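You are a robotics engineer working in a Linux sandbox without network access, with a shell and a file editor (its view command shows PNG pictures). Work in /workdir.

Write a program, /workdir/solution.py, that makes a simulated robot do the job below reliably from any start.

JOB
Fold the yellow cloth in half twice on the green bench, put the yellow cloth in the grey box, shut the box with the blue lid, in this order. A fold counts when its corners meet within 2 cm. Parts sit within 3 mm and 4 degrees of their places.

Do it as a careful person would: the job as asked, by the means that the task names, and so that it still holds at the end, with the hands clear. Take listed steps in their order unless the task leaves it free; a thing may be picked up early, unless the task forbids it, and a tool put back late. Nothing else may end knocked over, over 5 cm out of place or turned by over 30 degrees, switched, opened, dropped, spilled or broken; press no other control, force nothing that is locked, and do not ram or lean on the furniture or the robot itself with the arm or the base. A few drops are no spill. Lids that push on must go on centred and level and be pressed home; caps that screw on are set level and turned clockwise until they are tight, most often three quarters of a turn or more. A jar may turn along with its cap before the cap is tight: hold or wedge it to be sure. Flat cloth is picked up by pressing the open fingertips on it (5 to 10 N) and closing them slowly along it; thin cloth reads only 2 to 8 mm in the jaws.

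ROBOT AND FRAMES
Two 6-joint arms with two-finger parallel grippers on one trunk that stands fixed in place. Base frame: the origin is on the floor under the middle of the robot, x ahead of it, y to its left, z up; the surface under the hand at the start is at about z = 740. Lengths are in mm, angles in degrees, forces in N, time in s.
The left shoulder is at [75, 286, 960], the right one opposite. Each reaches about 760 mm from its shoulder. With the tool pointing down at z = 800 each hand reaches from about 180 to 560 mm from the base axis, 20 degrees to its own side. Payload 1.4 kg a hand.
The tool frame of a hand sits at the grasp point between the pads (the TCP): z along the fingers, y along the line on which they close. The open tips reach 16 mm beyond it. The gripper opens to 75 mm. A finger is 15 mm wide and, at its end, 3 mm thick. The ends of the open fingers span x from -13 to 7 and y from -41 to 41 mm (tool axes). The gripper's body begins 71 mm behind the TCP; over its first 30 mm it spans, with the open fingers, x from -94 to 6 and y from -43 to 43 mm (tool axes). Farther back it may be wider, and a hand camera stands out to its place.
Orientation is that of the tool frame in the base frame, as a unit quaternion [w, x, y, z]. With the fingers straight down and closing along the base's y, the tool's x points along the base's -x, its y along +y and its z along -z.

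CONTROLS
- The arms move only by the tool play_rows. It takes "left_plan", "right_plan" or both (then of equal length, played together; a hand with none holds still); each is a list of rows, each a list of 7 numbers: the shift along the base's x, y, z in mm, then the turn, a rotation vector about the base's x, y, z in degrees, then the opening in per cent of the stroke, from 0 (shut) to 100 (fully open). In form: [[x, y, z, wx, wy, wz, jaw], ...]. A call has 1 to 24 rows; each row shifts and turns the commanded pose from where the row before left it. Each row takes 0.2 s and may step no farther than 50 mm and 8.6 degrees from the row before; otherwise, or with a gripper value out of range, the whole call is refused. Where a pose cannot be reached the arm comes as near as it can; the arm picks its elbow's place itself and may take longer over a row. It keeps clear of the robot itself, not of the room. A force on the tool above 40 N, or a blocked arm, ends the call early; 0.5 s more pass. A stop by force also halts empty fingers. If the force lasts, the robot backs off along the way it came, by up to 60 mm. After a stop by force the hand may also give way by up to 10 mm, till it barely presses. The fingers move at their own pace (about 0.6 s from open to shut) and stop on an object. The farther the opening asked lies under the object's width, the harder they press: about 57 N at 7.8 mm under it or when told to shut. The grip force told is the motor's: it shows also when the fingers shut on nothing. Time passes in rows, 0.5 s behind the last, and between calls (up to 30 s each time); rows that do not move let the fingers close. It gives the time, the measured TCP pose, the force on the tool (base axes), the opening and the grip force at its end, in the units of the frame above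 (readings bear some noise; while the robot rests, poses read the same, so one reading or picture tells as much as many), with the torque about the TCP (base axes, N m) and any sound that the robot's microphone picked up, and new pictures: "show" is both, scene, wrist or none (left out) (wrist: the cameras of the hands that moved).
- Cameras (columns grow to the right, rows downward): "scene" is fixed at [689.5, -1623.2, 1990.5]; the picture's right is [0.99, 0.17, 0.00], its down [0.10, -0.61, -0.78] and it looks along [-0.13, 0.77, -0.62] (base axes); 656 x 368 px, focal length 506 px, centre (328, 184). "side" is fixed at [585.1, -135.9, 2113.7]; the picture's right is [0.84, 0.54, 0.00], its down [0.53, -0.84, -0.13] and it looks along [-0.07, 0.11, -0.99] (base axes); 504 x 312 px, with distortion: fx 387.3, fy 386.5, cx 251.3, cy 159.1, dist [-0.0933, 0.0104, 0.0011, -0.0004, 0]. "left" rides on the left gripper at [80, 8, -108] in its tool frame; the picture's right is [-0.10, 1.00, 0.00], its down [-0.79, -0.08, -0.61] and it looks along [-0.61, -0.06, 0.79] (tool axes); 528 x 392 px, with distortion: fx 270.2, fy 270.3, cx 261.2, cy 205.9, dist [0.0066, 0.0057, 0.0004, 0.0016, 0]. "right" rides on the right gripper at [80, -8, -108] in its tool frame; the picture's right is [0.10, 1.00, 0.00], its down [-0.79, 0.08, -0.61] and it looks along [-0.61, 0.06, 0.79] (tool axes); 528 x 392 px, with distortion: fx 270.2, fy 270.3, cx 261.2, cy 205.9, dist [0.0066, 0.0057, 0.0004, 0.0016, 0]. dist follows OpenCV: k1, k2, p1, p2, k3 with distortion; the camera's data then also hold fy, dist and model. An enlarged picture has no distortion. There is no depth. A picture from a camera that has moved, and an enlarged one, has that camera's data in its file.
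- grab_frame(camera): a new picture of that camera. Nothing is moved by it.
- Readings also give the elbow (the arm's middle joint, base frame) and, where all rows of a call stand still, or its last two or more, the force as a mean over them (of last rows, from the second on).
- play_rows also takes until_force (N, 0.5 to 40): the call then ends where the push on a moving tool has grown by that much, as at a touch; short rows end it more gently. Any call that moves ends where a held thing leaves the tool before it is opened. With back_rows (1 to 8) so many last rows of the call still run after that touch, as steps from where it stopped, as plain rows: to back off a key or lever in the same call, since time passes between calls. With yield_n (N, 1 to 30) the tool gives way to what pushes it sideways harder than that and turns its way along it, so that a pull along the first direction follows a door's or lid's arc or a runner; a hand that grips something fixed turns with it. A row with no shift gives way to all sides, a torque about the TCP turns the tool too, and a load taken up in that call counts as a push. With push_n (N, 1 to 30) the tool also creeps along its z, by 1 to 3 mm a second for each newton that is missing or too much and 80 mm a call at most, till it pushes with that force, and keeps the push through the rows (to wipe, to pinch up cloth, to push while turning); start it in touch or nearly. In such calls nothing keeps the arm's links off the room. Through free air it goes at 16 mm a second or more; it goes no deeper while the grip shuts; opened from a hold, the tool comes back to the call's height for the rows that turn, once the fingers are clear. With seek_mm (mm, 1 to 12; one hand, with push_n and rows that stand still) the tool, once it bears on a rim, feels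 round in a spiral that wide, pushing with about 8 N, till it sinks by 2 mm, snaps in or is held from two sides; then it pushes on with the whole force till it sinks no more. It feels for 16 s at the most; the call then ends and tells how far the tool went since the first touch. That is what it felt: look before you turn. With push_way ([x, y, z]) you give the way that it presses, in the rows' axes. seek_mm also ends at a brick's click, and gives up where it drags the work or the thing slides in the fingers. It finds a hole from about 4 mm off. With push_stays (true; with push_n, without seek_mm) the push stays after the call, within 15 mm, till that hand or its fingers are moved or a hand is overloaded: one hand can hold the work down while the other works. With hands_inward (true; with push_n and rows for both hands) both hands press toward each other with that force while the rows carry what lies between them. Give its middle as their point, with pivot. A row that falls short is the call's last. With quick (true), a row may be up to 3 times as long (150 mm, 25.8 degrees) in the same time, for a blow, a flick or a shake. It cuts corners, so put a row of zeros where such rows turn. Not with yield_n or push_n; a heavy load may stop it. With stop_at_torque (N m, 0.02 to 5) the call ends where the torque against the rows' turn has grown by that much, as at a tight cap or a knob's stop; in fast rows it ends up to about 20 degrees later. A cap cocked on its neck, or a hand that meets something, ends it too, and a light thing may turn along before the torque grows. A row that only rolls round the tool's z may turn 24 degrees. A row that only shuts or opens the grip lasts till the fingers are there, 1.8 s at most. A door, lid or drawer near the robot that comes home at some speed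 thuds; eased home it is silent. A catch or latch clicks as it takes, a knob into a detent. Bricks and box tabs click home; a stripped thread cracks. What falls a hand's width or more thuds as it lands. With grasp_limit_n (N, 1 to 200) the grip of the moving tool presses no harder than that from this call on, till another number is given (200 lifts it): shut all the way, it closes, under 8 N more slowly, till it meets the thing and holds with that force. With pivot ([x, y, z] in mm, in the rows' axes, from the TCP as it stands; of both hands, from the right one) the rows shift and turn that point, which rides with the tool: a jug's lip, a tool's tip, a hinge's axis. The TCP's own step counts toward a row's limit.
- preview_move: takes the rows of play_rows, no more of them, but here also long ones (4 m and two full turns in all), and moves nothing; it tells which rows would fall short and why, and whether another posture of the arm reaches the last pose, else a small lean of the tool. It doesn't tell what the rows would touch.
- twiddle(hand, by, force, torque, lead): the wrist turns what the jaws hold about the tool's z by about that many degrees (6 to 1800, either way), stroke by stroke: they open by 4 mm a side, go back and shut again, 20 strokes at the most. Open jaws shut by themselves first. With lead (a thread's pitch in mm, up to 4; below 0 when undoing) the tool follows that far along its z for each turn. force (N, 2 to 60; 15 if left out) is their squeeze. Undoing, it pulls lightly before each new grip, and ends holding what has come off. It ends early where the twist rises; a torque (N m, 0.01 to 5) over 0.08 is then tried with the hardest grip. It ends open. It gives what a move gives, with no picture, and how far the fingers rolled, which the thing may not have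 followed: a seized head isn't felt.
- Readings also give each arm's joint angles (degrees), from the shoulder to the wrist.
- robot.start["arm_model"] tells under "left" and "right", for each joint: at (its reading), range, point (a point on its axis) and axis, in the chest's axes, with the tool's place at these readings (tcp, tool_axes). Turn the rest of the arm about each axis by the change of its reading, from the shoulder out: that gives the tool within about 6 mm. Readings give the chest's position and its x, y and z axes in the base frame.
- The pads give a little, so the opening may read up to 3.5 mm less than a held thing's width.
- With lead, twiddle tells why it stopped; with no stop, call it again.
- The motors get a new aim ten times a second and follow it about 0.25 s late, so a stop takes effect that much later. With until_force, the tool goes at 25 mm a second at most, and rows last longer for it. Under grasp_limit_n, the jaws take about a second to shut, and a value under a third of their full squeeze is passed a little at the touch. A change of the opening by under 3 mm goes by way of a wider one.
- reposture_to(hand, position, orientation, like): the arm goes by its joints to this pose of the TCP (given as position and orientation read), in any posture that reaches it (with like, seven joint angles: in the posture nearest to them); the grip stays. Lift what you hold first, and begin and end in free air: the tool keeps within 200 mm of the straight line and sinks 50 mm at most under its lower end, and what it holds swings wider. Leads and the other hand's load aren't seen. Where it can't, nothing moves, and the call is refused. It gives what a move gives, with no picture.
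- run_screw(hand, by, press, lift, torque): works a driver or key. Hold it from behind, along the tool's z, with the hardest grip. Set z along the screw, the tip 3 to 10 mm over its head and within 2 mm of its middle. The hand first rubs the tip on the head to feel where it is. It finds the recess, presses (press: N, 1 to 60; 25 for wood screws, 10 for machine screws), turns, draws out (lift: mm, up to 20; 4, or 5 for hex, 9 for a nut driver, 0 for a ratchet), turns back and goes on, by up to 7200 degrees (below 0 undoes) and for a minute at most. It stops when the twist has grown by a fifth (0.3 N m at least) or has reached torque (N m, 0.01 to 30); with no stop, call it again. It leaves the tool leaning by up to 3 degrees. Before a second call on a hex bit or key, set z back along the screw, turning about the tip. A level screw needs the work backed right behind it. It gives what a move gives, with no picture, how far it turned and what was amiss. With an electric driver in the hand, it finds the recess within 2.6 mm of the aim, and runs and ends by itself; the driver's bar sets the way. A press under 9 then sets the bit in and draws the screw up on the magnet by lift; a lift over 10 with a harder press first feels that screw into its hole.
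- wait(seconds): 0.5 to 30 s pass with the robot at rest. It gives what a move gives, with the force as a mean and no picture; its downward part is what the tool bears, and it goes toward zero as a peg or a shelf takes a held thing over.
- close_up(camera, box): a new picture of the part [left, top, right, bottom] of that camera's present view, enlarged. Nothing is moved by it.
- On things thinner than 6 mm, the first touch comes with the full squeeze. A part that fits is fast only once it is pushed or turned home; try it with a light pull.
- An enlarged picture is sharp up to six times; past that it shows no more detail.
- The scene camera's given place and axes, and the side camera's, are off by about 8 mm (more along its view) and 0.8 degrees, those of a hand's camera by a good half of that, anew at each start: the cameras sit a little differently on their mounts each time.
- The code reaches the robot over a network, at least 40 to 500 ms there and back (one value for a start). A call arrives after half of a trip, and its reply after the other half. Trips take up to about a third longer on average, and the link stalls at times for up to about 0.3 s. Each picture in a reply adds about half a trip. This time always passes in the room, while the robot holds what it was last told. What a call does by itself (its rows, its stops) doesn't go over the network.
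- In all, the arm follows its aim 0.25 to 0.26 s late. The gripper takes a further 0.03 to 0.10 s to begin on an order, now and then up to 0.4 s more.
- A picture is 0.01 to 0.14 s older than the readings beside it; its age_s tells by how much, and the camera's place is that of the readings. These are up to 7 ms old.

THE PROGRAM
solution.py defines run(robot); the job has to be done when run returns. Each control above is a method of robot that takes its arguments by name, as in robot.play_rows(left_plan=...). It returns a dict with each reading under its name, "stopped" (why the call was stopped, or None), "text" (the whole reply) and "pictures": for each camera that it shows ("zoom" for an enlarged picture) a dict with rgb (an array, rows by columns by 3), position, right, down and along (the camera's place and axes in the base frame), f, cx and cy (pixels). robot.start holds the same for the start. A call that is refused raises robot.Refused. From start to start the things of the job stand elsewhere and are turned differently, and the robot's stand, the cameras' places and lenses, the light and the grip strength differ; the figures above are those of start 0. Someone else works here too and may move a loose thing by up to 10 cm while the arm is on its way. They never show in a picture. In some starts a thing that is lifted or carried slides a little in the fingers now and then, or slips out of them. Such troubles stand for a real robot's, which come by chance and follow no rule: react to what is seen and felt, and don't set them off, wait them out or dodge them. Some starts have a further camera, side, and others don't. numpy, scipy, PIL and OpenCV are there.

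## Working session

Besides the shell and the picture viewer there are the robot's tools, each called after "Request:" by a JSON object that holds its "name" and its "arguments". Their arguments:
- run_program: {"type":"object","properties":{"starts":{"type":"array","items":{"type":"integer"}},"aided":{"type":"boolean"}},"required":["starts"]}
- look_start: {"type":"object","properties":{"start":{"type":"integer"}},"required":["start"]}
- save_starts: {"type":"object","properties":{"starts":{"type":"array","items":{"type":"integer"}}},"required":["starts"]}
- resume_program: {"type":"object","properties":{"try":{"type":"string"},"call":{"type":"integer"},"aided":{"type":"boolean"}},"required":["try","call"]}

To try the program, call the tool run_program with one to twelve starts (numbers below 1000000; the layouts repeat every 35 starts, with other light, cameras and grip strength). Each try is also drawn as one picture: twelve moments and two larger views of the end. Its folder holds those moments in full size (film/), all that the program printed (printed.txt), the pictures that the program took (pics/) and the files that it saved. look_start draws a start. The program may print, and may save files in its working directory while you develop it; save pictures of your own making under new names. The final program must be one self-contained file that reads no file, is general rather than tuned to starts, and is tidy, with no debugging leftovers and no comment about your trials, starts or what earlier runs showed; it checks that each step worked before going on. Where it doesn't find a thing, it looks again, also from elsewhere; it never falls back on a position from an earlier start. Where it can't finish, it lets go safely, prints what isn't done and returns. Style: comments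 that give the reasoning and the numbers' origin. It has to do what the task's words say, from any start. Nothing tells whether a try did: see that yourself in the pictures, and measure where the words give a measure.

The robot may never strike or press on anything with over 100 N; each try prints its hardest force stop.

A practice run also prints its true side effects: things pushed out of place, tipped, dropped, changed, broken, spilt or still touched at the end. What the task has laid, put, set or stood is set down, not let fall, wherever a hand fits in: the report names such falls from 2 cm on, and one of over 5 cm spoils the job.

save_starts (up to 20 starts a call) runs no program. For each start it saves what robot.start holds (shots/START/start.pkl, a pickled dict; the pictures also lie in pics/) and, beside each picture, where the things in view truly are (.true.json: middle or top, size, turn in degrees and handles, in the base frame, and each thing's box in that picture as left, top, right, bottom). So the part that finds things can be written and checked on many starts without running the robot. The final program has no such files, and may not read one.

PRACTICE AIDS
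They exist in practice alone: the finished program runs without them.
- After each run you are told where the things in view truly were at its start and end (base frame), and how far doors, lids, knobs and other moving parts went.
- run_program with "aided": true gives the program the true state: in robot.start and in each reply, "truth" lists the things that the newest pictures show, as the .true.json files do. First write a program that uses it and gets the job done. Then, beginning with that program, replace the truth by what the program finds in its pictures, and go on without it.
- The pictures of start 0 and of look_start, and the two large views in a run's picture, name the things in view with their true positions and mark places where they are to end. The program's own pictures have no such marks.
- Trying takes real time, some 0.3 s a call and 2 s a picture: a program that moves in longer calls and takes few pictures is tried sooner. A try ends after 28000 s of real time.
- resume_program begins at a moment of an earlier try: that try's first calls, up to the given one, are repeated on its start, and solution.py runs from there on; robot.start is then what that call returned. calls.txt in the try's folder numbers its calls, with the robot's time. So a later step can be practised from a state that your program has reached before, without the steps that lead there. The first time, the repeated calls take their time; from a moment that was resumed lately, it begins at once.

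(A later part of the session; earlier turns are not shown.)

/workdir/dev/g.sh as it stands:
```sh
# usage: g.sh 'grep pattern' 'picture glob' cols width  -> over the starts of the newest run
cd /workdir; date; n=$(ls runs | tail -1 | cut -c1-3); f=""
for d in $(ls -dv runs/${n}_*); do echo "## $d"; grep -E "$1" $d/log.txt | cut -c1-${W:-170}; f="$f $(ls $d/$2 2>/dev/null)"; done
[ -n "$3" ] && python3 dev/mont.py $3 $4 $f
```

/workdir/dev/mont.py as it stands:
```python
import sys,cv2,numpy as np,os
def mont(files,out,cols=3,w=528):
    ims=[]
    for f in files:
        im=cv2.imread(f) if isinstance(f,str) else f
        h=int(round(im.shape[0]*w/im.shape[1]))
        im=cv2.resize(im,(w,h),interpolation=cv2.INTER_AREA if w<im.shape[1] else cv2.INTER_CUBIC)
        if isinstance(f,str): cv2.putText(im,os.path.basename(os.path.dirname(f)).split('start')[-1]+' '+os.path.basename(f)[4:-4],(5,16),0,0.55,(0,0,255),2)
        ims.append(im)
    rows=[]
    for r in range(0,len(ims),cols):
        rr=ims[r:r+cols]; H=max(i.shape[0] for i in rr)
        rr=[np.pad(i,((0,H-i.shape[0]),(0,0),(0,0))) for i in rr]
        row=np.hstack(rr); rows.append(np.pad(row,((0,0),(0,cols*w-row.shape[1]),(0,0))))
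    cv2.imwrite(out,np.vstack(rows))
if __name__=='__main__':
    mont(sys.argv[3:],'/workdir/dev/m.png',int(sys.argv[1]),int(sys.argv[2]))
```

View /workdir/dev/m.png

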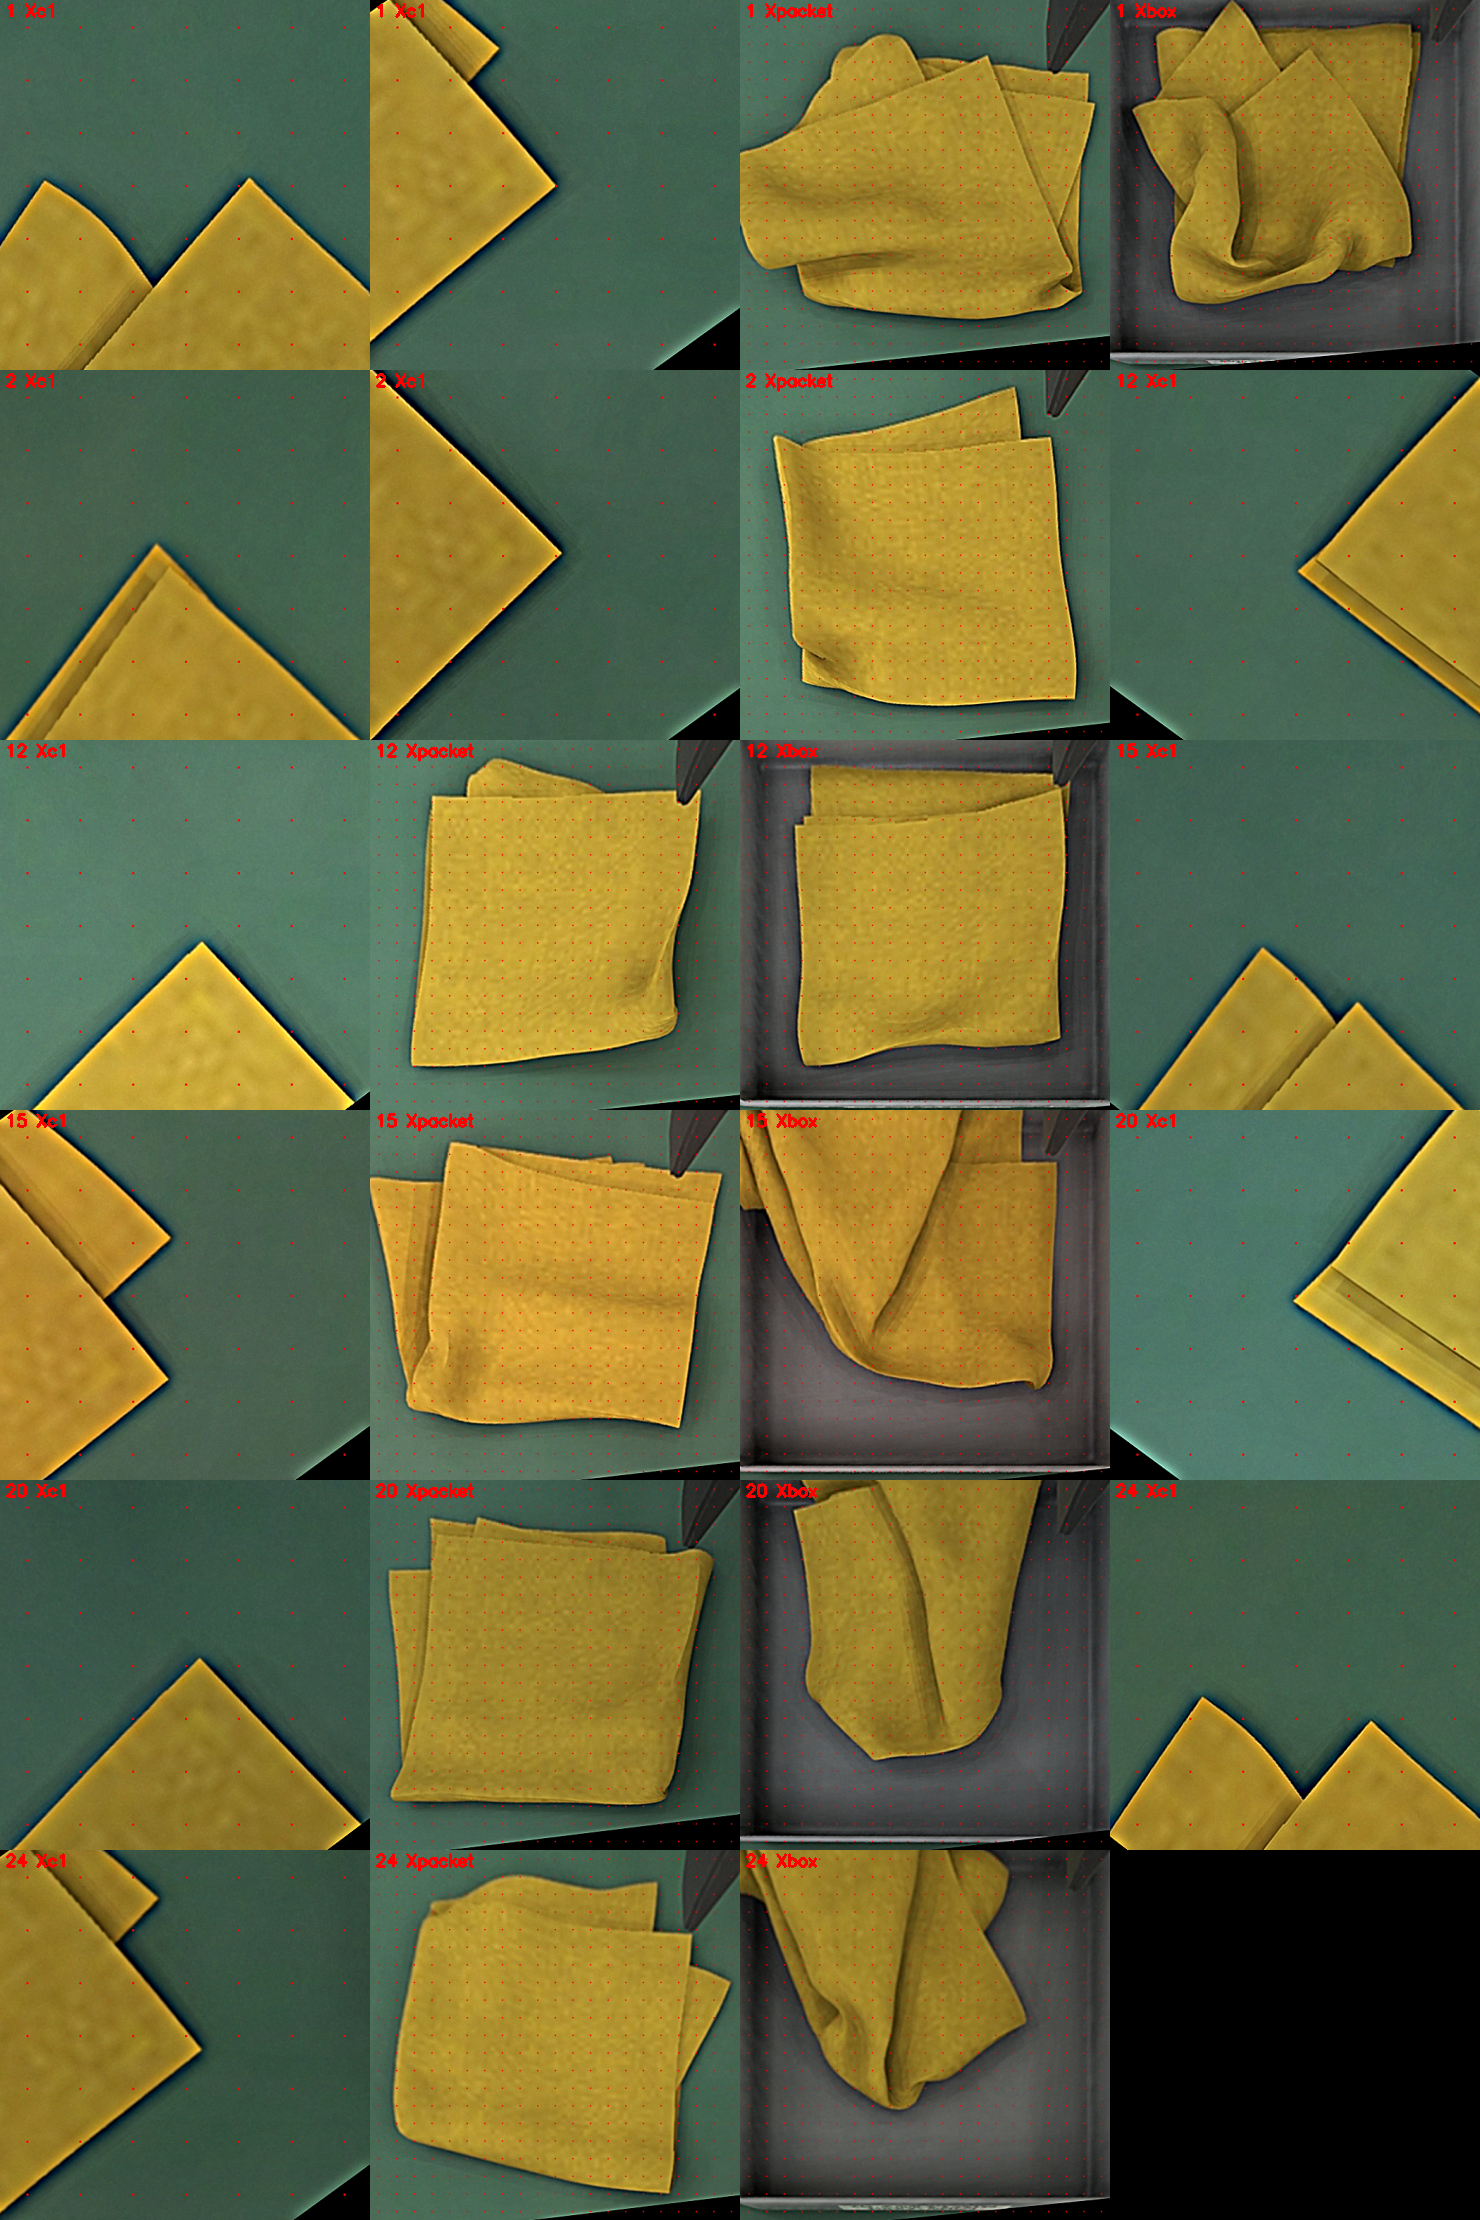

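```bash
cd /workdir && ls runs | tr '\n' ' '; echo; ls -lt --time-style=+%H:%M dev | awk '{print $6,$7}' | tr '\n' ';'; echo; cat dev/f1a.py; echo ------; cat dev/e2.py | head -60; python3 -c "import mujoco" ; pip list 2>/dev/null | head -40; nproc; which gcc g++ cc
```

```text
003_start0 004_start1 004_start12 005_start1 006_start1 007_start1 008_start1 009_start1 010_start1 011_start1 012_start1 012_start7 013_start1 014_start1 015_start1 016_start1 017_start0 017_start1 017_start27 017_start7 018_start7 019_start27 020_start1 021_start1 021_start12 021_start13 021_start14 021_start15 021_start2 021_start20 021_start24 022_start1 022_start12 022_start13 022_start14 022_start15 022_start2 022_start20 022_start24 023_start1 023_start12 023_start15 023_start2 023_start20 023_start24 024_start1 024_start12 024_start15 024_start2 024_start20 024_start24 
 ;18:22 m.png;18:17 e12.py;18:04 mont.py;18:04 g.sh;17:59 e11.py;17:59 x.sh;17:56 _ck.py;17:53 e10.py;17:52 m2.png;17:43 t_plan.py;17:43 b.sh;17:34 t_sq.py;17:34 core.py;17:31 e8.py;17:31 dbg.py;17:31 fold.py;17:30 t_reach.py;17:23 e9.py;17:16 e7.py;17:14 t_k.py;17:09 lay.py;17:06 e6.py;17:00 e5.py;16:56 f1a.py;16:56 e4.py;16:56 ex.py;16:56 mkr.sh;16:50 e3.py;16:47 res.sh;16:47 mk.sh;16:47 e2.py;16:43 t_cal.py;16:40 tips.py;16:35 e1.py;16:35 lib0.py;16:33 an_cal.py;16:29 e_cal.py;16:27 kin.py;16:24 cams.py;16:24 all_side.png;16:24 all_right.png;16:24 all_left.png;16:24 all_scene.png;16:24 list.py;
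def fold(rig,C,bows,inset=5,w=40,pull=8,tilt=20):
    L,R=rig.arms; c=C.mean(0)
    ml,mr=(C[2]+C[3])/2,(C[0]+C[1])/2; u=unit(ml-mr); yaw=bearing(u)-90; fw=heading(yaw)
    mid=np.sin(np.pi*.5*(1+np.arange(5)))
    ml=ml+u*(bows[2]@mid); mr=mr-u*(bows[0]@mid)
    G={L:(ml-inset*u+UP,hand_axes(yaw-90,tilt)),R:(mr+inset*u+UP,hand_axes(yaw+90,tilt))}
    pinch(rig,G,w)
    end=np.array([0,30,0.]); way=fw; Ln=150-w/2
    at=lambda d,z,e=end:{a:(g[0]+e+d*way+z*UP+a.side*u*pull/2,g[1]) for a,g in G.items()}
    P=[at(0,z,0) for z in (15,80,Ln+15)]
    rig.move({a:[p[a] for p in P] for a in G},70); show(rig,'lift'); zoom(rig,'scene',c+[0,0,60],260,'lift')
    for a in G: snap(rig,a,'lift')
    rig.move(at(-Ln-30,Ln+15),70)
    P=[at(-Ln-5,Ln-8),at(-Ln*.5,Ln*.5)]
    rig.move({a:[p[a] for p in P] for a in G},50); zoom(rig,'scene',c+end-Ln/2*way,260,'half')
    for a in G: snap(rig,a,'half')
    P=[at(0,12)]
    rig.move({a:[p[a] for p in P] for a in G},50); show(rig,'laid',list(G),P[-1]); zoom(rig,'scene',c+end-Ln/2*way,260,'laid')
    for a in G: snap(rig,a,'laid')
    rig.hold(list(G),[5,10,16,16])
    rig.move(at(15,100),70)
    for a in G: snap(rig,a,'up')
    park(rig); zoom(rig,'side',c-70*fw,220,'f1')
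    checkpoint(rig,'f1',C=C,bows=bows)
------
def pinch(rig,G,w=30,force=7,tag='pinch'):
    up=lambda dz:{a:(g[0]+dz*UP,g[1]) for a,g in G.items()}
    rig.travel(up(70),jaw=w)
    rig.move(up(8),60); show(rig,'low',list(G),up(8))
    rig.move(up(0),20); show(rig,'touch',list(G),G)
    rig.move(up(0),40,push=-force*UP); rig.hold(list(G),[w]*3); show(rig,'press',list(G),G)
    for a in G: snap(rig,a,'press')
    rig.hold(list(G),list(np.linspace(w,0,9)[1:])+[0,0]); show(rig,'shut',list(G),G)
    for a in G: snap(rig,a,'shut')
    rig.move(up(0),60); show(rig,'relax',list(G),G)
def lay(rig,G,L,way,end,tag,gap=6):
    """G: poses at the pinch, L hanging length, way: direction of travel, end: shift of the final pinch places"""
    c=np.mean([g[0] for g in G.values()],0)
    at=lambda d,z:{a:(g[0]+end+d*way+z*UP,g[1]) for a,g in G.items()}
    rig.move({a:[(g[0]+z*UP,g[1]) for z in (40,80,L+5)] for a,g in G.items()},70); show(rig,'lift',list(G)); zoom(rig,'scene',c+[0,0,60],260,tag+'lift')
    rig.move(at(-L-25,L+5),70); zoom(rig,'scene',c+end-L*way+[0,0,60],260,tag+'start')
    P=[at(-L+10,L-20),at(-L*.45,L*.45),at(0,gap)]
    rig.move({a:[p[a] for p in P] for a in G},60); show(rig,'laid',list(G),P[-1]); zoom(rig,'scene',c+end-L/2*way,260,tag+'laid')
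    rig.hold(list(G),[5,10,16,16])
    for a in G: snap(rig,a,'open')
    rig.move(at(10,100),70)
    for a in G: snap(rig,a,'up')
def park(rig):
    rig.travel({a:(np.array([300,a.side*330,950.]),hand_axes()) for a in rig.arms})
def run(robot):
    rig=Rig(robot); L,R=rig.arms
    t=time.time(); C,bench,bows,miss,play,nap=survey(rig); print(time.time()-t)
    T=np.array(thing(robot.start,'yellow cloth')['corners']); print(C,T,bench,np.round(miss,2).tolist(),play,nap)
    for a in rig.arms: print(np.round(a.errors,2).tolist())
    c=C.mean(0)
    ml,mr=(C[2]+C[3])/2,(C[0]+C[1])/2; u=unit(ml-mr); yaw=bearing(u)-90; fw=heading(yaw)
    G={L:(ml-22*u+UP,hand_axes(yaw-90,15)),R:(mr+22*u+UP,hand_axes(yaw+90,15))}
    pinch(rig,G)
    lay(rig,G,142,fw,np.array([0,30,0.]),'f1')
    park(rig); zoom(rig,'side',c,260,'f1')
    dump(rig,'rig.pkl',C=C)
    m=c+[0,30,0]-72*fw
    G={R:(m+3*UP,hand_axes(yaw,10))}
    pinch(rig,G,36)
    lay(rig,G,138,-u,-60*u,'f2')
    park(rig); zoom(rig,'side',m,200,'f2'); zoom(rig,'scene',m,200,'f2')
2which: no gcc in (/usr/local/sbin:/usr/local/bin:/usr/sbin:/usr/bin:/sbin:/bin)
which: no g++ in (/usr/local/sbin:/usr/local/bin:/usr/sbin:/usr/bin:/sbin:/bin)
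which: no cc in (/usr/local/sbin:/usr/local/bin:/usr/sbin:/usr/bin:/sbin:/bin)
```

```bash
cd /workdir && bash dev/g.sh '^(extent|fold|press|settled)' | cut -c1-150 | head -70
```

```text
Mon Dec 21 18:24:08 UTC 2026
## runs/024_start1
fold [[318.0, -213.0], [618.0, -231.0], [632.0, 73.0], [331.0, 89.0]] [300.8 304.5 301.8 302.4] [474.5 -75.4 740.4] -2.39 280.77 [15. 15.] [440.  -30.
settled l 32.0 [480.2  64.7 746.5] err [-0.1 -0.2 -0.8] [0.1 0.1 0. ] F [ 4.1 -1.7 -0.5] w 50.0
settled r 32.0 [ 469.2 -215.6  748.8] err [0.5 0.  1.5] [-0.1 -0.3 -0.1] F [1.4 0.1 0.6] w 50.2
press l 34.3 [480.2  64.7 740.6] err [-0.1 -0.2  0.2] [0.1 0.1 0. ] F [-3.2  2.2  8.1] w 50.0
press r 34.3 [ 468.9 -216.8  741.8] err [ 0.3 -1.1  1.4] [-0.2 -0.1 -0.1] F [-0.3 -1.   9.6] w 50.2
extent left [128.0, 106.0]
extent right [110.0, 130.0]
fold [[283.0, -71.0], [371.0, -181.0], [595.0, 21.0], [516.0, 117.0]] [140.8 301.9 124.3 300. ] [437.4 -24.1 740.4] 38.76 118.38 [32. 20.] [440.  -30.
settled l 75.5 [400.3  22.3 746.3] err [-0.1  0.3 -1.1] [-0.   0.2  0. ] F [-1.3  0.2  0.5] w 66.1
settled r 75.5 [474.4 -70.3 746.3] err [-0.  -0.  -1.1] [ 0.1  0.1 -0.1] F [-0.1 -1.  -0.7] w 65.9
press l 78.2 [400.   21.6 741.7] err [-0.3 -0.4  1.4] [-0.1  0.  -0.1] F [-1.3  2.4  9. ] w 66.1
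press r 78.2 [475.9 -70.3 743.2] err [ 1.4 -0.   2.8] [ 0.1 -0.5 -0.2] F [-0.1  0.   8.1] w 65.9
extent left [113.0, 138.0]
extent right [113.0, 119.0]
settled r 119.8 [383.7 -24.8 752.2] err [-0.8 -0.3 -2.1] [-0.1  0.1  0.1] F [-0.6 -0.3  0.3] w 50.0
## runs/024_start2
fold [[271.0, -150.0], [568.0, -201.0], [614.0, 101.0], [319.0, 149.0]] [301.8 306.1 298.8 302.9] [442.3 -30.2 741.7] -8.92 281.97 [15. 15.] [440.    
settled l 31.0 [463.7 109.5 747.4] err [-0.4  0.3 -1.3] [ 0.  -0.1  0.1] F [-0.6  0.1  0.4] w 50.0
settled r 31.0 [ 418.9 -169.7  747.1] err [-1.5 -0.2 -1.6] [-0.2  0.4 -0.2] F [-0.9 -0.4  0.3] w 50.0
press l 33.0 [461.6 109.2 739.8] err [-2.5  0.1 -1.9] [ 0.1  0.3 -0. ] F [-1.   0.   8.8] w 50.0
press r 33.0 [ 419.6 -169.   742.5] err [-0.8  0.4  0.8] [-0.1  0.5 -0.2] F [-2.5 -1.5  9. ] w 50.0
extent left [128.0, 125.0]
extent right [130.0, 131.0]
fold [[284.0, -64.0], [393.0, -162.0], [601.0, 53.0], [502.0, 141.0]] [146.5 299.3 132.1 299.7] [443.1  -6.7 741.7] 48.85 110.83 [32. 20.] [440.   10.
settled l 71.3 [401.4  30.  748.5] err [ 0.1  0.2 -0.2] [-0.  -0.1 -0. ] F [-0.5 -0.1  0.3] w 66.2
settled r 71.3 [485.5 -43.5 750.6] err [ 0.7 -0.4  1.9] [-0.   0.   0.1] F [-4.7 -1.7  0.2] w 65.6
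press l 73.6 [402.8  28.3 743.8] err [ 1.5 -1.5  2.1] [-0.4 -0.3  0.1] F [-0.4 -0.6  9. ] w 66.2
press r 73.6 [486.  -42.7 743.2] err [1.2 0.4 1.5] [-0.2  0.  -0.1] F [-4.8 -3.9  7.4] w 65.7
extent left [120.0, 121.0]
extent right [134.0, 121.0]
settled r 120.1 [373.1  14.6 754.6] err [ 0.2 -0.2 -1.1] [-0.   0.   0.2] F [ 0.4 -0.1  0.3] w 40.1
## runs/024_start12
fold [[281.0, -139.0], [578.0, -192.0], [625.0, 111.0], [328.0, 161.0]] [301.6 305.6 300.9 303.2] [452.3 -19.9 741.6] -8.7 281.84 [15. 15.] [430.  -40
settled l 34.2 [472.3 119.7 747.9] err [-1.4  0.3 -0.7] [0.1 0.4 0.2] F [-0.8  0.3 -0.7] w 50.2
settled r 34.2 [ 431.3 -159.4  749. ] err [ 0.3 -0.2  0.4] [-0.   0.1 -0.1] F [ 0.6 -0.6  0.9] w 50.0
press l 36.3 [472.8 118.9 741.5] err [-0.8 -0.5 -0. ] [0.1 0.2 0.1] F [2.  0.2 8.9] w 50.2
press r 36.3 [ 431.2 -159.   742. ] err [0.2 0.2 0.4] [-0.1 -0.   0. ] F [2.6 0.  6.5] w 50.0
extent left [129.0, 128.0]
extent right [126.0, 132.0]
fold [[483.0, -190.0], [586.0, -83.0], [376.0, 126.0], [287.0, 27.0]] [148.7 296.8 133.1 292.5] [431.9 -31.7 741.6] -41.95 112.46 [20. 32.] [440.   10
settled l 76.5 [469.6  10.  748.3] err [ 0.1 -0.1 -0.2] [ 0.1 -0.1  0. ] F [-0.2 -1.1  0.9] w 65.5
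settled r 76.5 [395.6 -72.7 749.2] err [1.3 0.8 0.7] [ 0.3 -0.3 -0.1] F [ 0.6 -0.5  0.8] w 65.9
press l 78.7 [468.8   9.5 742.8] err [-0.7 -0.6  1.3] [0.2 0.1 0. ] F [-5.5  3.6  9.1] w 65.5
press r 78.7 [396.1 -70.8 743.9] err [1.8 2.7 2.3] [ 0.8 -0.6 -0.3] F [0.3 1.6 8. ] w 65.9
extent left [117.0, 121.0]
extent right [120.0, 116.0]
settled r 120.2 [375.7  -6.5 754.7] err [-0.1 -0.5 -0.9] [-0.1  0.2  0.1] F [-1.3 -0.5  0.5] w 60.2
## runs/024_start15
fold [[280.0, -162.0], [580.0, -167.0], [581.0, 137.0], [280.0, 141.0]] [300.7 304.5 301.1 303.7] [430.  -17.9 741.1] 0.01 281.39 [15. 15.] [430.   40
settled l 37.3 [429.3 122.4 746.6] err [-0.7 -0.3 -1.5] [-0.2  0.1 -0. ] F [-1.4 -0.3  0.2] w 50.0
settled r 37.3 [ 429.2 -159.   748.1] err [-0.8 -0.4 -0.1] [-0.1 -0.1  0.1] F [-0.6  0.6  0.8] w 50.0
press l 39.8 [428.7 122.8 741.3] err [-1.3  0.   0.2] [-0.1  0.3 -0.2] F [-1.9 -0.5  7.6] w 50.0
press r 39.8 [ 428.4 -159.8  741. ] err [-1.6 -1.1 -0.1] [0.1 0.3 0. ] F [-3.4 -0.5  9.8] w 50.0
extent left [127.0, 127.0]
extent right [104.0, 130.0]
fold [[277.0, -19.0], [385.0, -120.0], [596.0, 99.0], [497.0, 180.0]] [147.6 304.4 128.  296.6] [434.9  38.5 741.1] 49.74 103.95 [32. 20.] [440.   10.
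settled l 97.2 [395.5  71.8 748.5] err [ 0.3 -0.3  0.4] [-0.2 -0.2 -0.1] F [-0.6  1.6  2.9] w 66.1
settled r 97.2 [476.2   3.8 746.8] err [ 1.7 -1.1 -1.3] [-0.1 -0.3  0. ] F [ 8.3  2.5 -2.8] w 65.9
press l 100.2 [392.6  70.7 743.1] err [-2.5 -1.4  2. ] [-0.7  0.2 -0.5] F [-2.8  1.8 11.4] w 65.8
press r 100.2 [476.4   3.2 743.3] err [ 1.9 -1.7  2.2] [-0.2 -0.5  0.4] F [ 3.8 -0.1  6.5] w 65.9
extent left [96.0, 131.0]
extent right [None, 128.0]
settled r 155.5 [373.9  19.2 754.8] err [ 0.1 -0.3 -0.3] [-0.  -0.2 -0.2] F [1.3 0.  1.1] w 49.9
## runs/024_start20
fold [[285.0, -101.0], [585.0, -125.0], [604.0, 178.0], [304.0, 200.0]] [301.2 304.  300.8 301.5] [444.6  32.9 741.5] -3.55 280.16 [15. 15.] [430.  -4
settled l 38.4 [452.4 172.4 747.3] err [-0.8 -0.3 -1.2] [-0.1  0.2  0. ] F [ 0.   0.1 -0.2] w 50.0
settled r 38.4 [ 433.7 -107.6  746.6] err [-2.2 -0.7 -1.9] [-0.   0.6  0.1] F [-1.2 -0.4  0. ] w 49.9
press l 41.1 [452.9 172.2 742.1] err [-0.4 -0.5  0.6] [ 0.  -0.2 -0.1] F [0.  1.4 6.8] w 50.0
```

```bash
cd /workdir && ls runs/024_start1/ && python3 dev/mont.py 4 440 runs/024_start1/z01* runs/024_start1/z02* runs/024_start1/z03* runs/024_start1/z04* runs/024_start15/z01* runs/024_start15/z02* runs/024_start15/z03* runs/024_start15/z04*; for s in 20 24; do grep extent runs/024_start$s/log.txt; done; for d in runs/02[123]*; do echo $d $(grep extent $d/log.txt | head -2 | tr '\n' ' '); done
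```

```text
calls.txt
film
film.png
in_104.ck
log.txt
pics
printed.txt
s1_51.ck
s2_78.ck
solution.py
z01_shut.png
z02_shut.png
z03_lift_l.png
z04_lift_r.png
z05_inspect_l.png
z06_inspect_r.png
z07_Xc1.png
z08_Xc1.png
z09_shut.png
z10_shut.png
z11_lift_l.png
z12_lift_r.png
z13_inspect_l.png
z14_inspect_r.png
z15_Xpacket.png
z16_locate.png
z17_Ypress_r.png
z18_Yhalf_r.png
z19_Yshut_r.png
z20_Yhang_r.png
z21_Xbox.png
extent left [128.0, 106.0]
extent right [128.0, 129.0]
extent left [129.0, 131.0]
extent right [118.0, 145.0]
extent left [127.0, 105.0]
extent right [108.0, 129.0]
extent left [125.0, 142.0]
extent right [None, 115.0]
runs/021_start1 extent left [129.0, 127.0] extent right [131.0, 129.0]
runs/021_start12 extent left [128.0, 129.0] extent right [129.0, 129.0]
runs/021_start13 extent left [128.0, 123.0] extent right [126.0, 116.0]
runs/021_start14 extent left [129.0, 126.0] extent right [126.0, 126.0]
runs/021_start15 extent left [129.0, 127.0] extent right [129.0, 128.0]
runs/021_start2 extent left [128.0, 126.0] extent right [130.0, 131.0]
runs/021_start20 extent left [129.0, 127.0] extent right [127.0, 129.0]
runs/021_start24 extent left [128.0, 130.0] extent right [132.0, 130.0]
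runs/022_start1 extent left [130.0, 128.0] extent right [132.0, 131.0]
runs/022_start12 extent left [129.0, 127.0] extent right [124.0, 126.0]
runs/022_start13 extent left [128.0, 126.0] extent right [127.0, 128.0]
runs/022_start14 extent left [123.0, 108.0] extent right [None, 119.0]
runs/022_start15 extent left [122.0, 108.0] extent right [None, 115.0]
runs/022_start2 extent left [128.0, 128.0] extent right [130.0, 131.0]
runs/022_start20 extent left [None, 112.0] extent right [None, 115.0]
runs/022_start24 extent left [129.0, 106.0] extent right [None, 118.0]
runs/023_start1 extent left [114.0, 140.0] extent right [108.0, 130.0]
runs/023_start12 extent left [115.0, 138.0] extent right [127.0, 130.0]
runs/023_start15 extent left [116.0, 141.0] extent right [109.0, 131.0]
runs/023_start2 extent left [114.0, 139.0] extent right [128.0, 132.0]
runs/023_start20 extent left [116.0, 139.0] extent right [127.0, 129.0]
runs/023_start24 extent left [115.0, 138.0] extent right [127.0, 132.0]
```

View /workdir/dev/m.png

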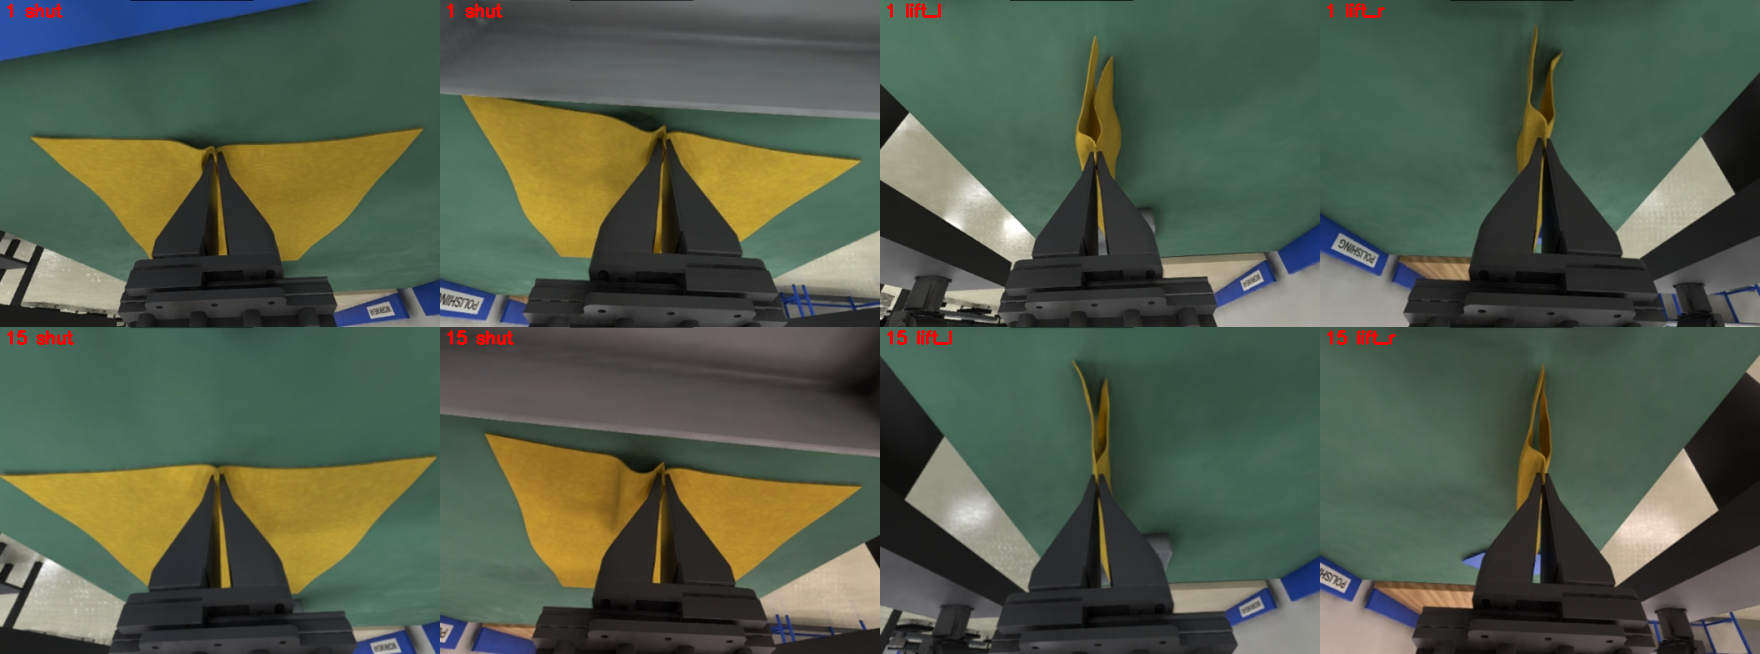

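```bash
cd /workdir && for r in 021 022 023; do echo "=== $r"; diff runs/${r}_start1/solution.py runs/024_start1/solution.py | grep '^<' | grep -iE "Fold\(|VAR|inset|bias|tilt|FIRST|force|linspace" | cut -c1-220; done; grep -h -A3 "^press" runs/021_start1/log.txt runs/024_start1/log.txt runs/021_start15/log.txt runs/024_start15/log.txt | cut -c1-130 | head -40
```

```text
=== 021
< Fold = namedtuple("Fold", "opening inset pull lean thickness")
< FIRST = Fold(40.0, 5.0, 8.0, 20.0, 1.5)
< SECOND = Fold(50.0, 6.0, 4.0, 50.0, 10.0)
<     lead = edges if fold is FIRST else [sheet.facing(loose)]
<     return middle + along * ((through - middle) @ along) + UP, bearing(along), (ends[0] - ends[1]) @ across - 2 * fold.inset
<                for arm, (tip, rot) in pair(rig, middle, angle, span, tilts).items()):
<                 if margin > -30 and pinch_tilts(rig, SECOND, site, wrap(angle + 90, 180), size / 2, 12) is not None:
<         cost += max(arm.ease(*pose)[1] for place, share in laying(site, -heading(angle), size, FIRST)[::4]
<                     for arm, pose in pair(rig, place, angle, size, (15, 15), share * FIRST.lean).items())
<     tilts = pinch_tilts(rig, fold, middle, angle, span, 4)
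<     rig.travel(raised(pair(rig, middle, angle, span + 30, tilts), 100), fold.opening)
<     arm, opening, bite, tilt = rig.right, 50.0, 40.0, 10.0
<     pinch(rig, packet, {arm: (tip, hand_axes(angle + 90, tilt))}, opening, 6.0)
< # bias, inset, opening, force, tilt(loose)
< VAR={1:(0,15,50,7,15),2:(0,15,70,10,15),12:(0,3,50,7,15),13:(5,5,50,7,15),14:(5,12,50,7,3),15:(0,15,50,4,15),20:(0,15,50,14,15),24:(0,28,50,7,15)}
<     global FIRST, fold_line
<     bias,inset,opening,force,tilt=VAR[which(robot)]; note('VAR',VAR[which(robot)])
<     FIRST=Fold(40.0,12.0,8.0,20.0,1.5)
<     def biased(sheet,fold,loose):
<         return (m-bias*heading(a) if fold is FIRST else m),a,s
<     fold_line=biased
<     middle,angle,span=fold_line(sheet,fold,loose); tilts=pinch_tilts(rig,fold,middle,angle,span,4)
<     rig.travel(raised(pair(rig, middle, angle, span + 30, tilts), 100), opening)
<     tilts[i]=tilt
<     grips=pair(rig,middle,angle,span,tilts); arms=rig.arms
<     grips[far]=(grips[far][0]-(inset-6)*out,grips[far][1]); near=arms[1-i]
<     rig.press(grips,force)
=== 022
< Fold = namedtuple("Fold", "opening inset pull lean thickness")
< FIRST = Fold(40.0, 5.0, 8.0, 20.0, 1.5)
< SECOND = Fold(50.0, 6.0, 4.0, 50.0, 10.0)
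<     lead = edges if fold is FIRST else [sheet.facing(loose)]
<     return middle + along * ((through - middle) @ along) + UP, bearing(along), (ends[0] - ends[1]) @ across - 2 * fold.inset
<                for arm, (tip, rot) in pair(rig, middle, angle, span, tilts).items()):
<                 if margin > -30 and pinch_tilts(rig, SECOND, site, wrap(angle + 90, 180), size / 2, 12) is not None:
<     tilts = pinch_tilts(rig, fold, middle, angle, span, 4)
<     arm, opening, bite, tilt = rig.right, 50.0, 40.0, 10.0
<     pinch(rig, packet, {arm: (tip, hand_axes(angle + 90, tilt))}, opening, 6.0)
< # bias, inset, opening, force
< VAR={1:(0,20,70,7),2:(0,28,70,7),12:(5,15,70,7),13:(5,20,60,7),14:(10,15,70,7),15:(10,8,70,7),20:(15,8,50,7),24:(8,20,50,7)}
<     global FIRST, SECOND, fold_line, pinch, snap
<     bias,inset,opening,force=VAR[which(robot)]; note('VAR',VAR[which(robot)])
<     FIRST=Fold(40.0,12.0,8.0,20.0,1.5); SECOND=Fold(opening,(inset+8)/2,4.0,50.0,10.0)
<     def biased(sheet,fold,loose):
<         return (m-bias*heading(a) if fold is FIRST else m-(inset-8)/2*loose),a,s
<     fold_line=biased
<         closeup(rig,far,(grips[far][0]+inset*loose)*[1,1,0]+UP*rig.bench,'Xedge')
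<         pi(rig,sheet,grips,o,force); snap(rig,far,'Xshut')
=== 023
< Fold = namedtuple("Fold", "opening inset open_inset bias pull lean thickness")
< FIRST = Fold(50.0, 12.0, 12.0, 6.0, 8.0, 20.0, 1.5)
< SECOND = Fold(66.0, 8.0, 16.0, 0.0, 4.0, 50.0, 10.0)
<     lead = edges if fold is FIRST else [sheet.facing(loose)]
<     middle += along * ((through - middle) @ along + fold.bias) + UP
<     middle -= across * np.sign(across @ loose) * (fold.open_inset - fold.inset) / 2
<     return middle, bearing(along), (ends[0] - ends[1]) @ across - fold.inset - fold.open_inset
<                 if margin > -30 and pinch_tilts(rig, SECOND, site, wrap(angle + 90, 180), size / 2 - 20, 16) is not None:
<     arm, opening, bite, tilt = rig.right, 50.0, 40.0, 10.0
<     pinch(rig, packet, {arm: (tip, hand_axes(angle + 90, tilt))}, opening, 6.0)
press l 39.5 [481.7  64.1 740.2] err [-0.8 -0.9 -0.1] [ 0.1  0.2 -0.1] F [-1.4  0.7  8.5] w 40.0
press r 39.5 [ 464.7 -217.6  741. ] err [-1.1 -0.5  0.8] [-0.2  0.   0.1] F [-0.7 -0.5  7.9] w 40.2
shut l 42.8 [482.7  65.4 740.6] err [0.1 0.5 0.4] [0.  0.1 0.2] F [-0.8  0.3  8. ] w 2.4
shut r 42.8 [ 465.9 -217.3  741. ] err [ 0.1 -0.2  0.8] [-0.1 -0.3  0. ] F [-0.8 -0.5  8.8] w 1.8
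extent left [129.0, 127.0]
--
press l 34.3 [480.2  64.7 740.6] err [-0.1 -0.2  0.2] [0.1 0.1 0. ] F [-3.2  2.2  8.1] w 50.0
press r 34.3 [ 468.9 -216.8  741.8] err [ 0.3 -1.1  1.4] [-0.2 -0.1 -0.1] F [-0.3 -1.   9.6] w 50.2
STOPPED 38.1 ['stopped in row 8 (right hand): the held thing left the tool; the commanded pose is now the measured one'] [6.2, 5.8
shut l 39.3 [480.3  61.7 740.7] err [-0.1 -3.2  0.3] [-1.1 -0.4 -0.1] F [ 1.7 -1.5 10.9] w 2.5
shut r 39.3 [ 470.2 -216.7  741.8] err [ 1.6 -1.1  1.4] [ 0.2 -0.4 -0.2] F [ 0.5 -0.5 10.2] w 2.0
--
press l 78.2 [400.   21.6 741.7] err [-0.3 -0.4  1.4] [-0.1  0.  -0.1] F [-1.3  2.4  9. ] w 66.1
press r 78.2 [475.9 -70.3 743.2] err [ 1.4 -0.   2.8] [ 0.1 -0.5 -0.2] F [-0.1  0.   8.1] w 65.9
shut l 82.4 [401.8  20.7 742.2] err [ 1.5 -1.3  1.8] [-0.2 -0.3 -0.2] F [-0.5  0.6  8.2] w 2.9
shut r 82.4 [472.5 -72.4 742.4] err [-2.  -2.1  2.1] [-0.3  0.1 -0.4] F [-0.8 -0.8  8.3] w 3.5
extent left [113.0, 138.0]
--
press l 41.7 [430.8 124.6 740.1] err [-1.5  0.4 -1.4] [0.3 0.3 0.1] F [-0.6  0.3  8.8] w 39.8
press r 41.7 [ 426.3 -157.9  741.6] err [-2.5 -0.4  0.1] [-0.2  0.4  0.1] F [-0.6 -0.1  7.7] w 40.1
shut l 45.7 [431.2 124.  740.5] err [-1.1 -0.1 -1.1] [0.1 0.1 0.1] F [-0.5  0.2  8.4] w 2.1
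shut r 45.7 [ 429.3 -157.8  741.1] err [ 0.6 -0.2 -0.4] [-0.1 -0.1 -0.1] F [-0.3 -0.2  8.4] w 2.2
extent left [129.0, 127.0]
--
press l 39.8 [428.7 122.8 741.3] err [-1.3  0.   0.2] [-0.1  0.3 -0.2] F [-1.9 -0.5  7.6] w 50.0
press r 39.8 [ 428.4 -159.8  741. ] err [-1.6 -1.1 -0.1] [0.1 0.3 0. ] F [-3.4 -0.5  9.8] w 50.0
shut l 58.8 [429.4 122.4 741. ] err [-0.5 -0.4 -0.1] [-0.1  0.3 -0.1] F [-0.4  0.   7.5] w 2.1
shut r 58.8 [ 432.  -157.2  742.1] err [2.  1.4 1. ] [ 0.5 -0.4 -0.1] F [-0.3 -0.1  9. ] w 2.4
extent left [127.0, 127.0]
--
press l 100.2 [392.6  70.7 743.1] err [-2.5 -1.4  2. ] [-0.7  0.2 -0.5] F [-2.8  1.8 11.4] w 65.8
press r 100.2 [476.4   3.2 743.3] err [ 1.9 -1.7  2.2] [-0.2 -0.5  0.4] F [ 3.8 -0.1  6.5] w 65.9
shut l 116.7 [393.8  69.1 742.2] err [-1.3 -3.   1.1] [-1.1 -0.1 -0.6] F [-2.3  1.9 10.7] w 3.6
shut r 116.7 [474.6   0.5 743.5] err [ 0.1 -4.3  2.4] [-0.1  0.3 -0.5] F [ 1.3 -1.5  6.9] w 3.8
extent left [96.0, 131.0]
```

```bash
cd /workdir && python3 dev/mont.py 4 400 runs/024_start{1,12,15,20}/z*Y*.png
```

```text
(no output)
```

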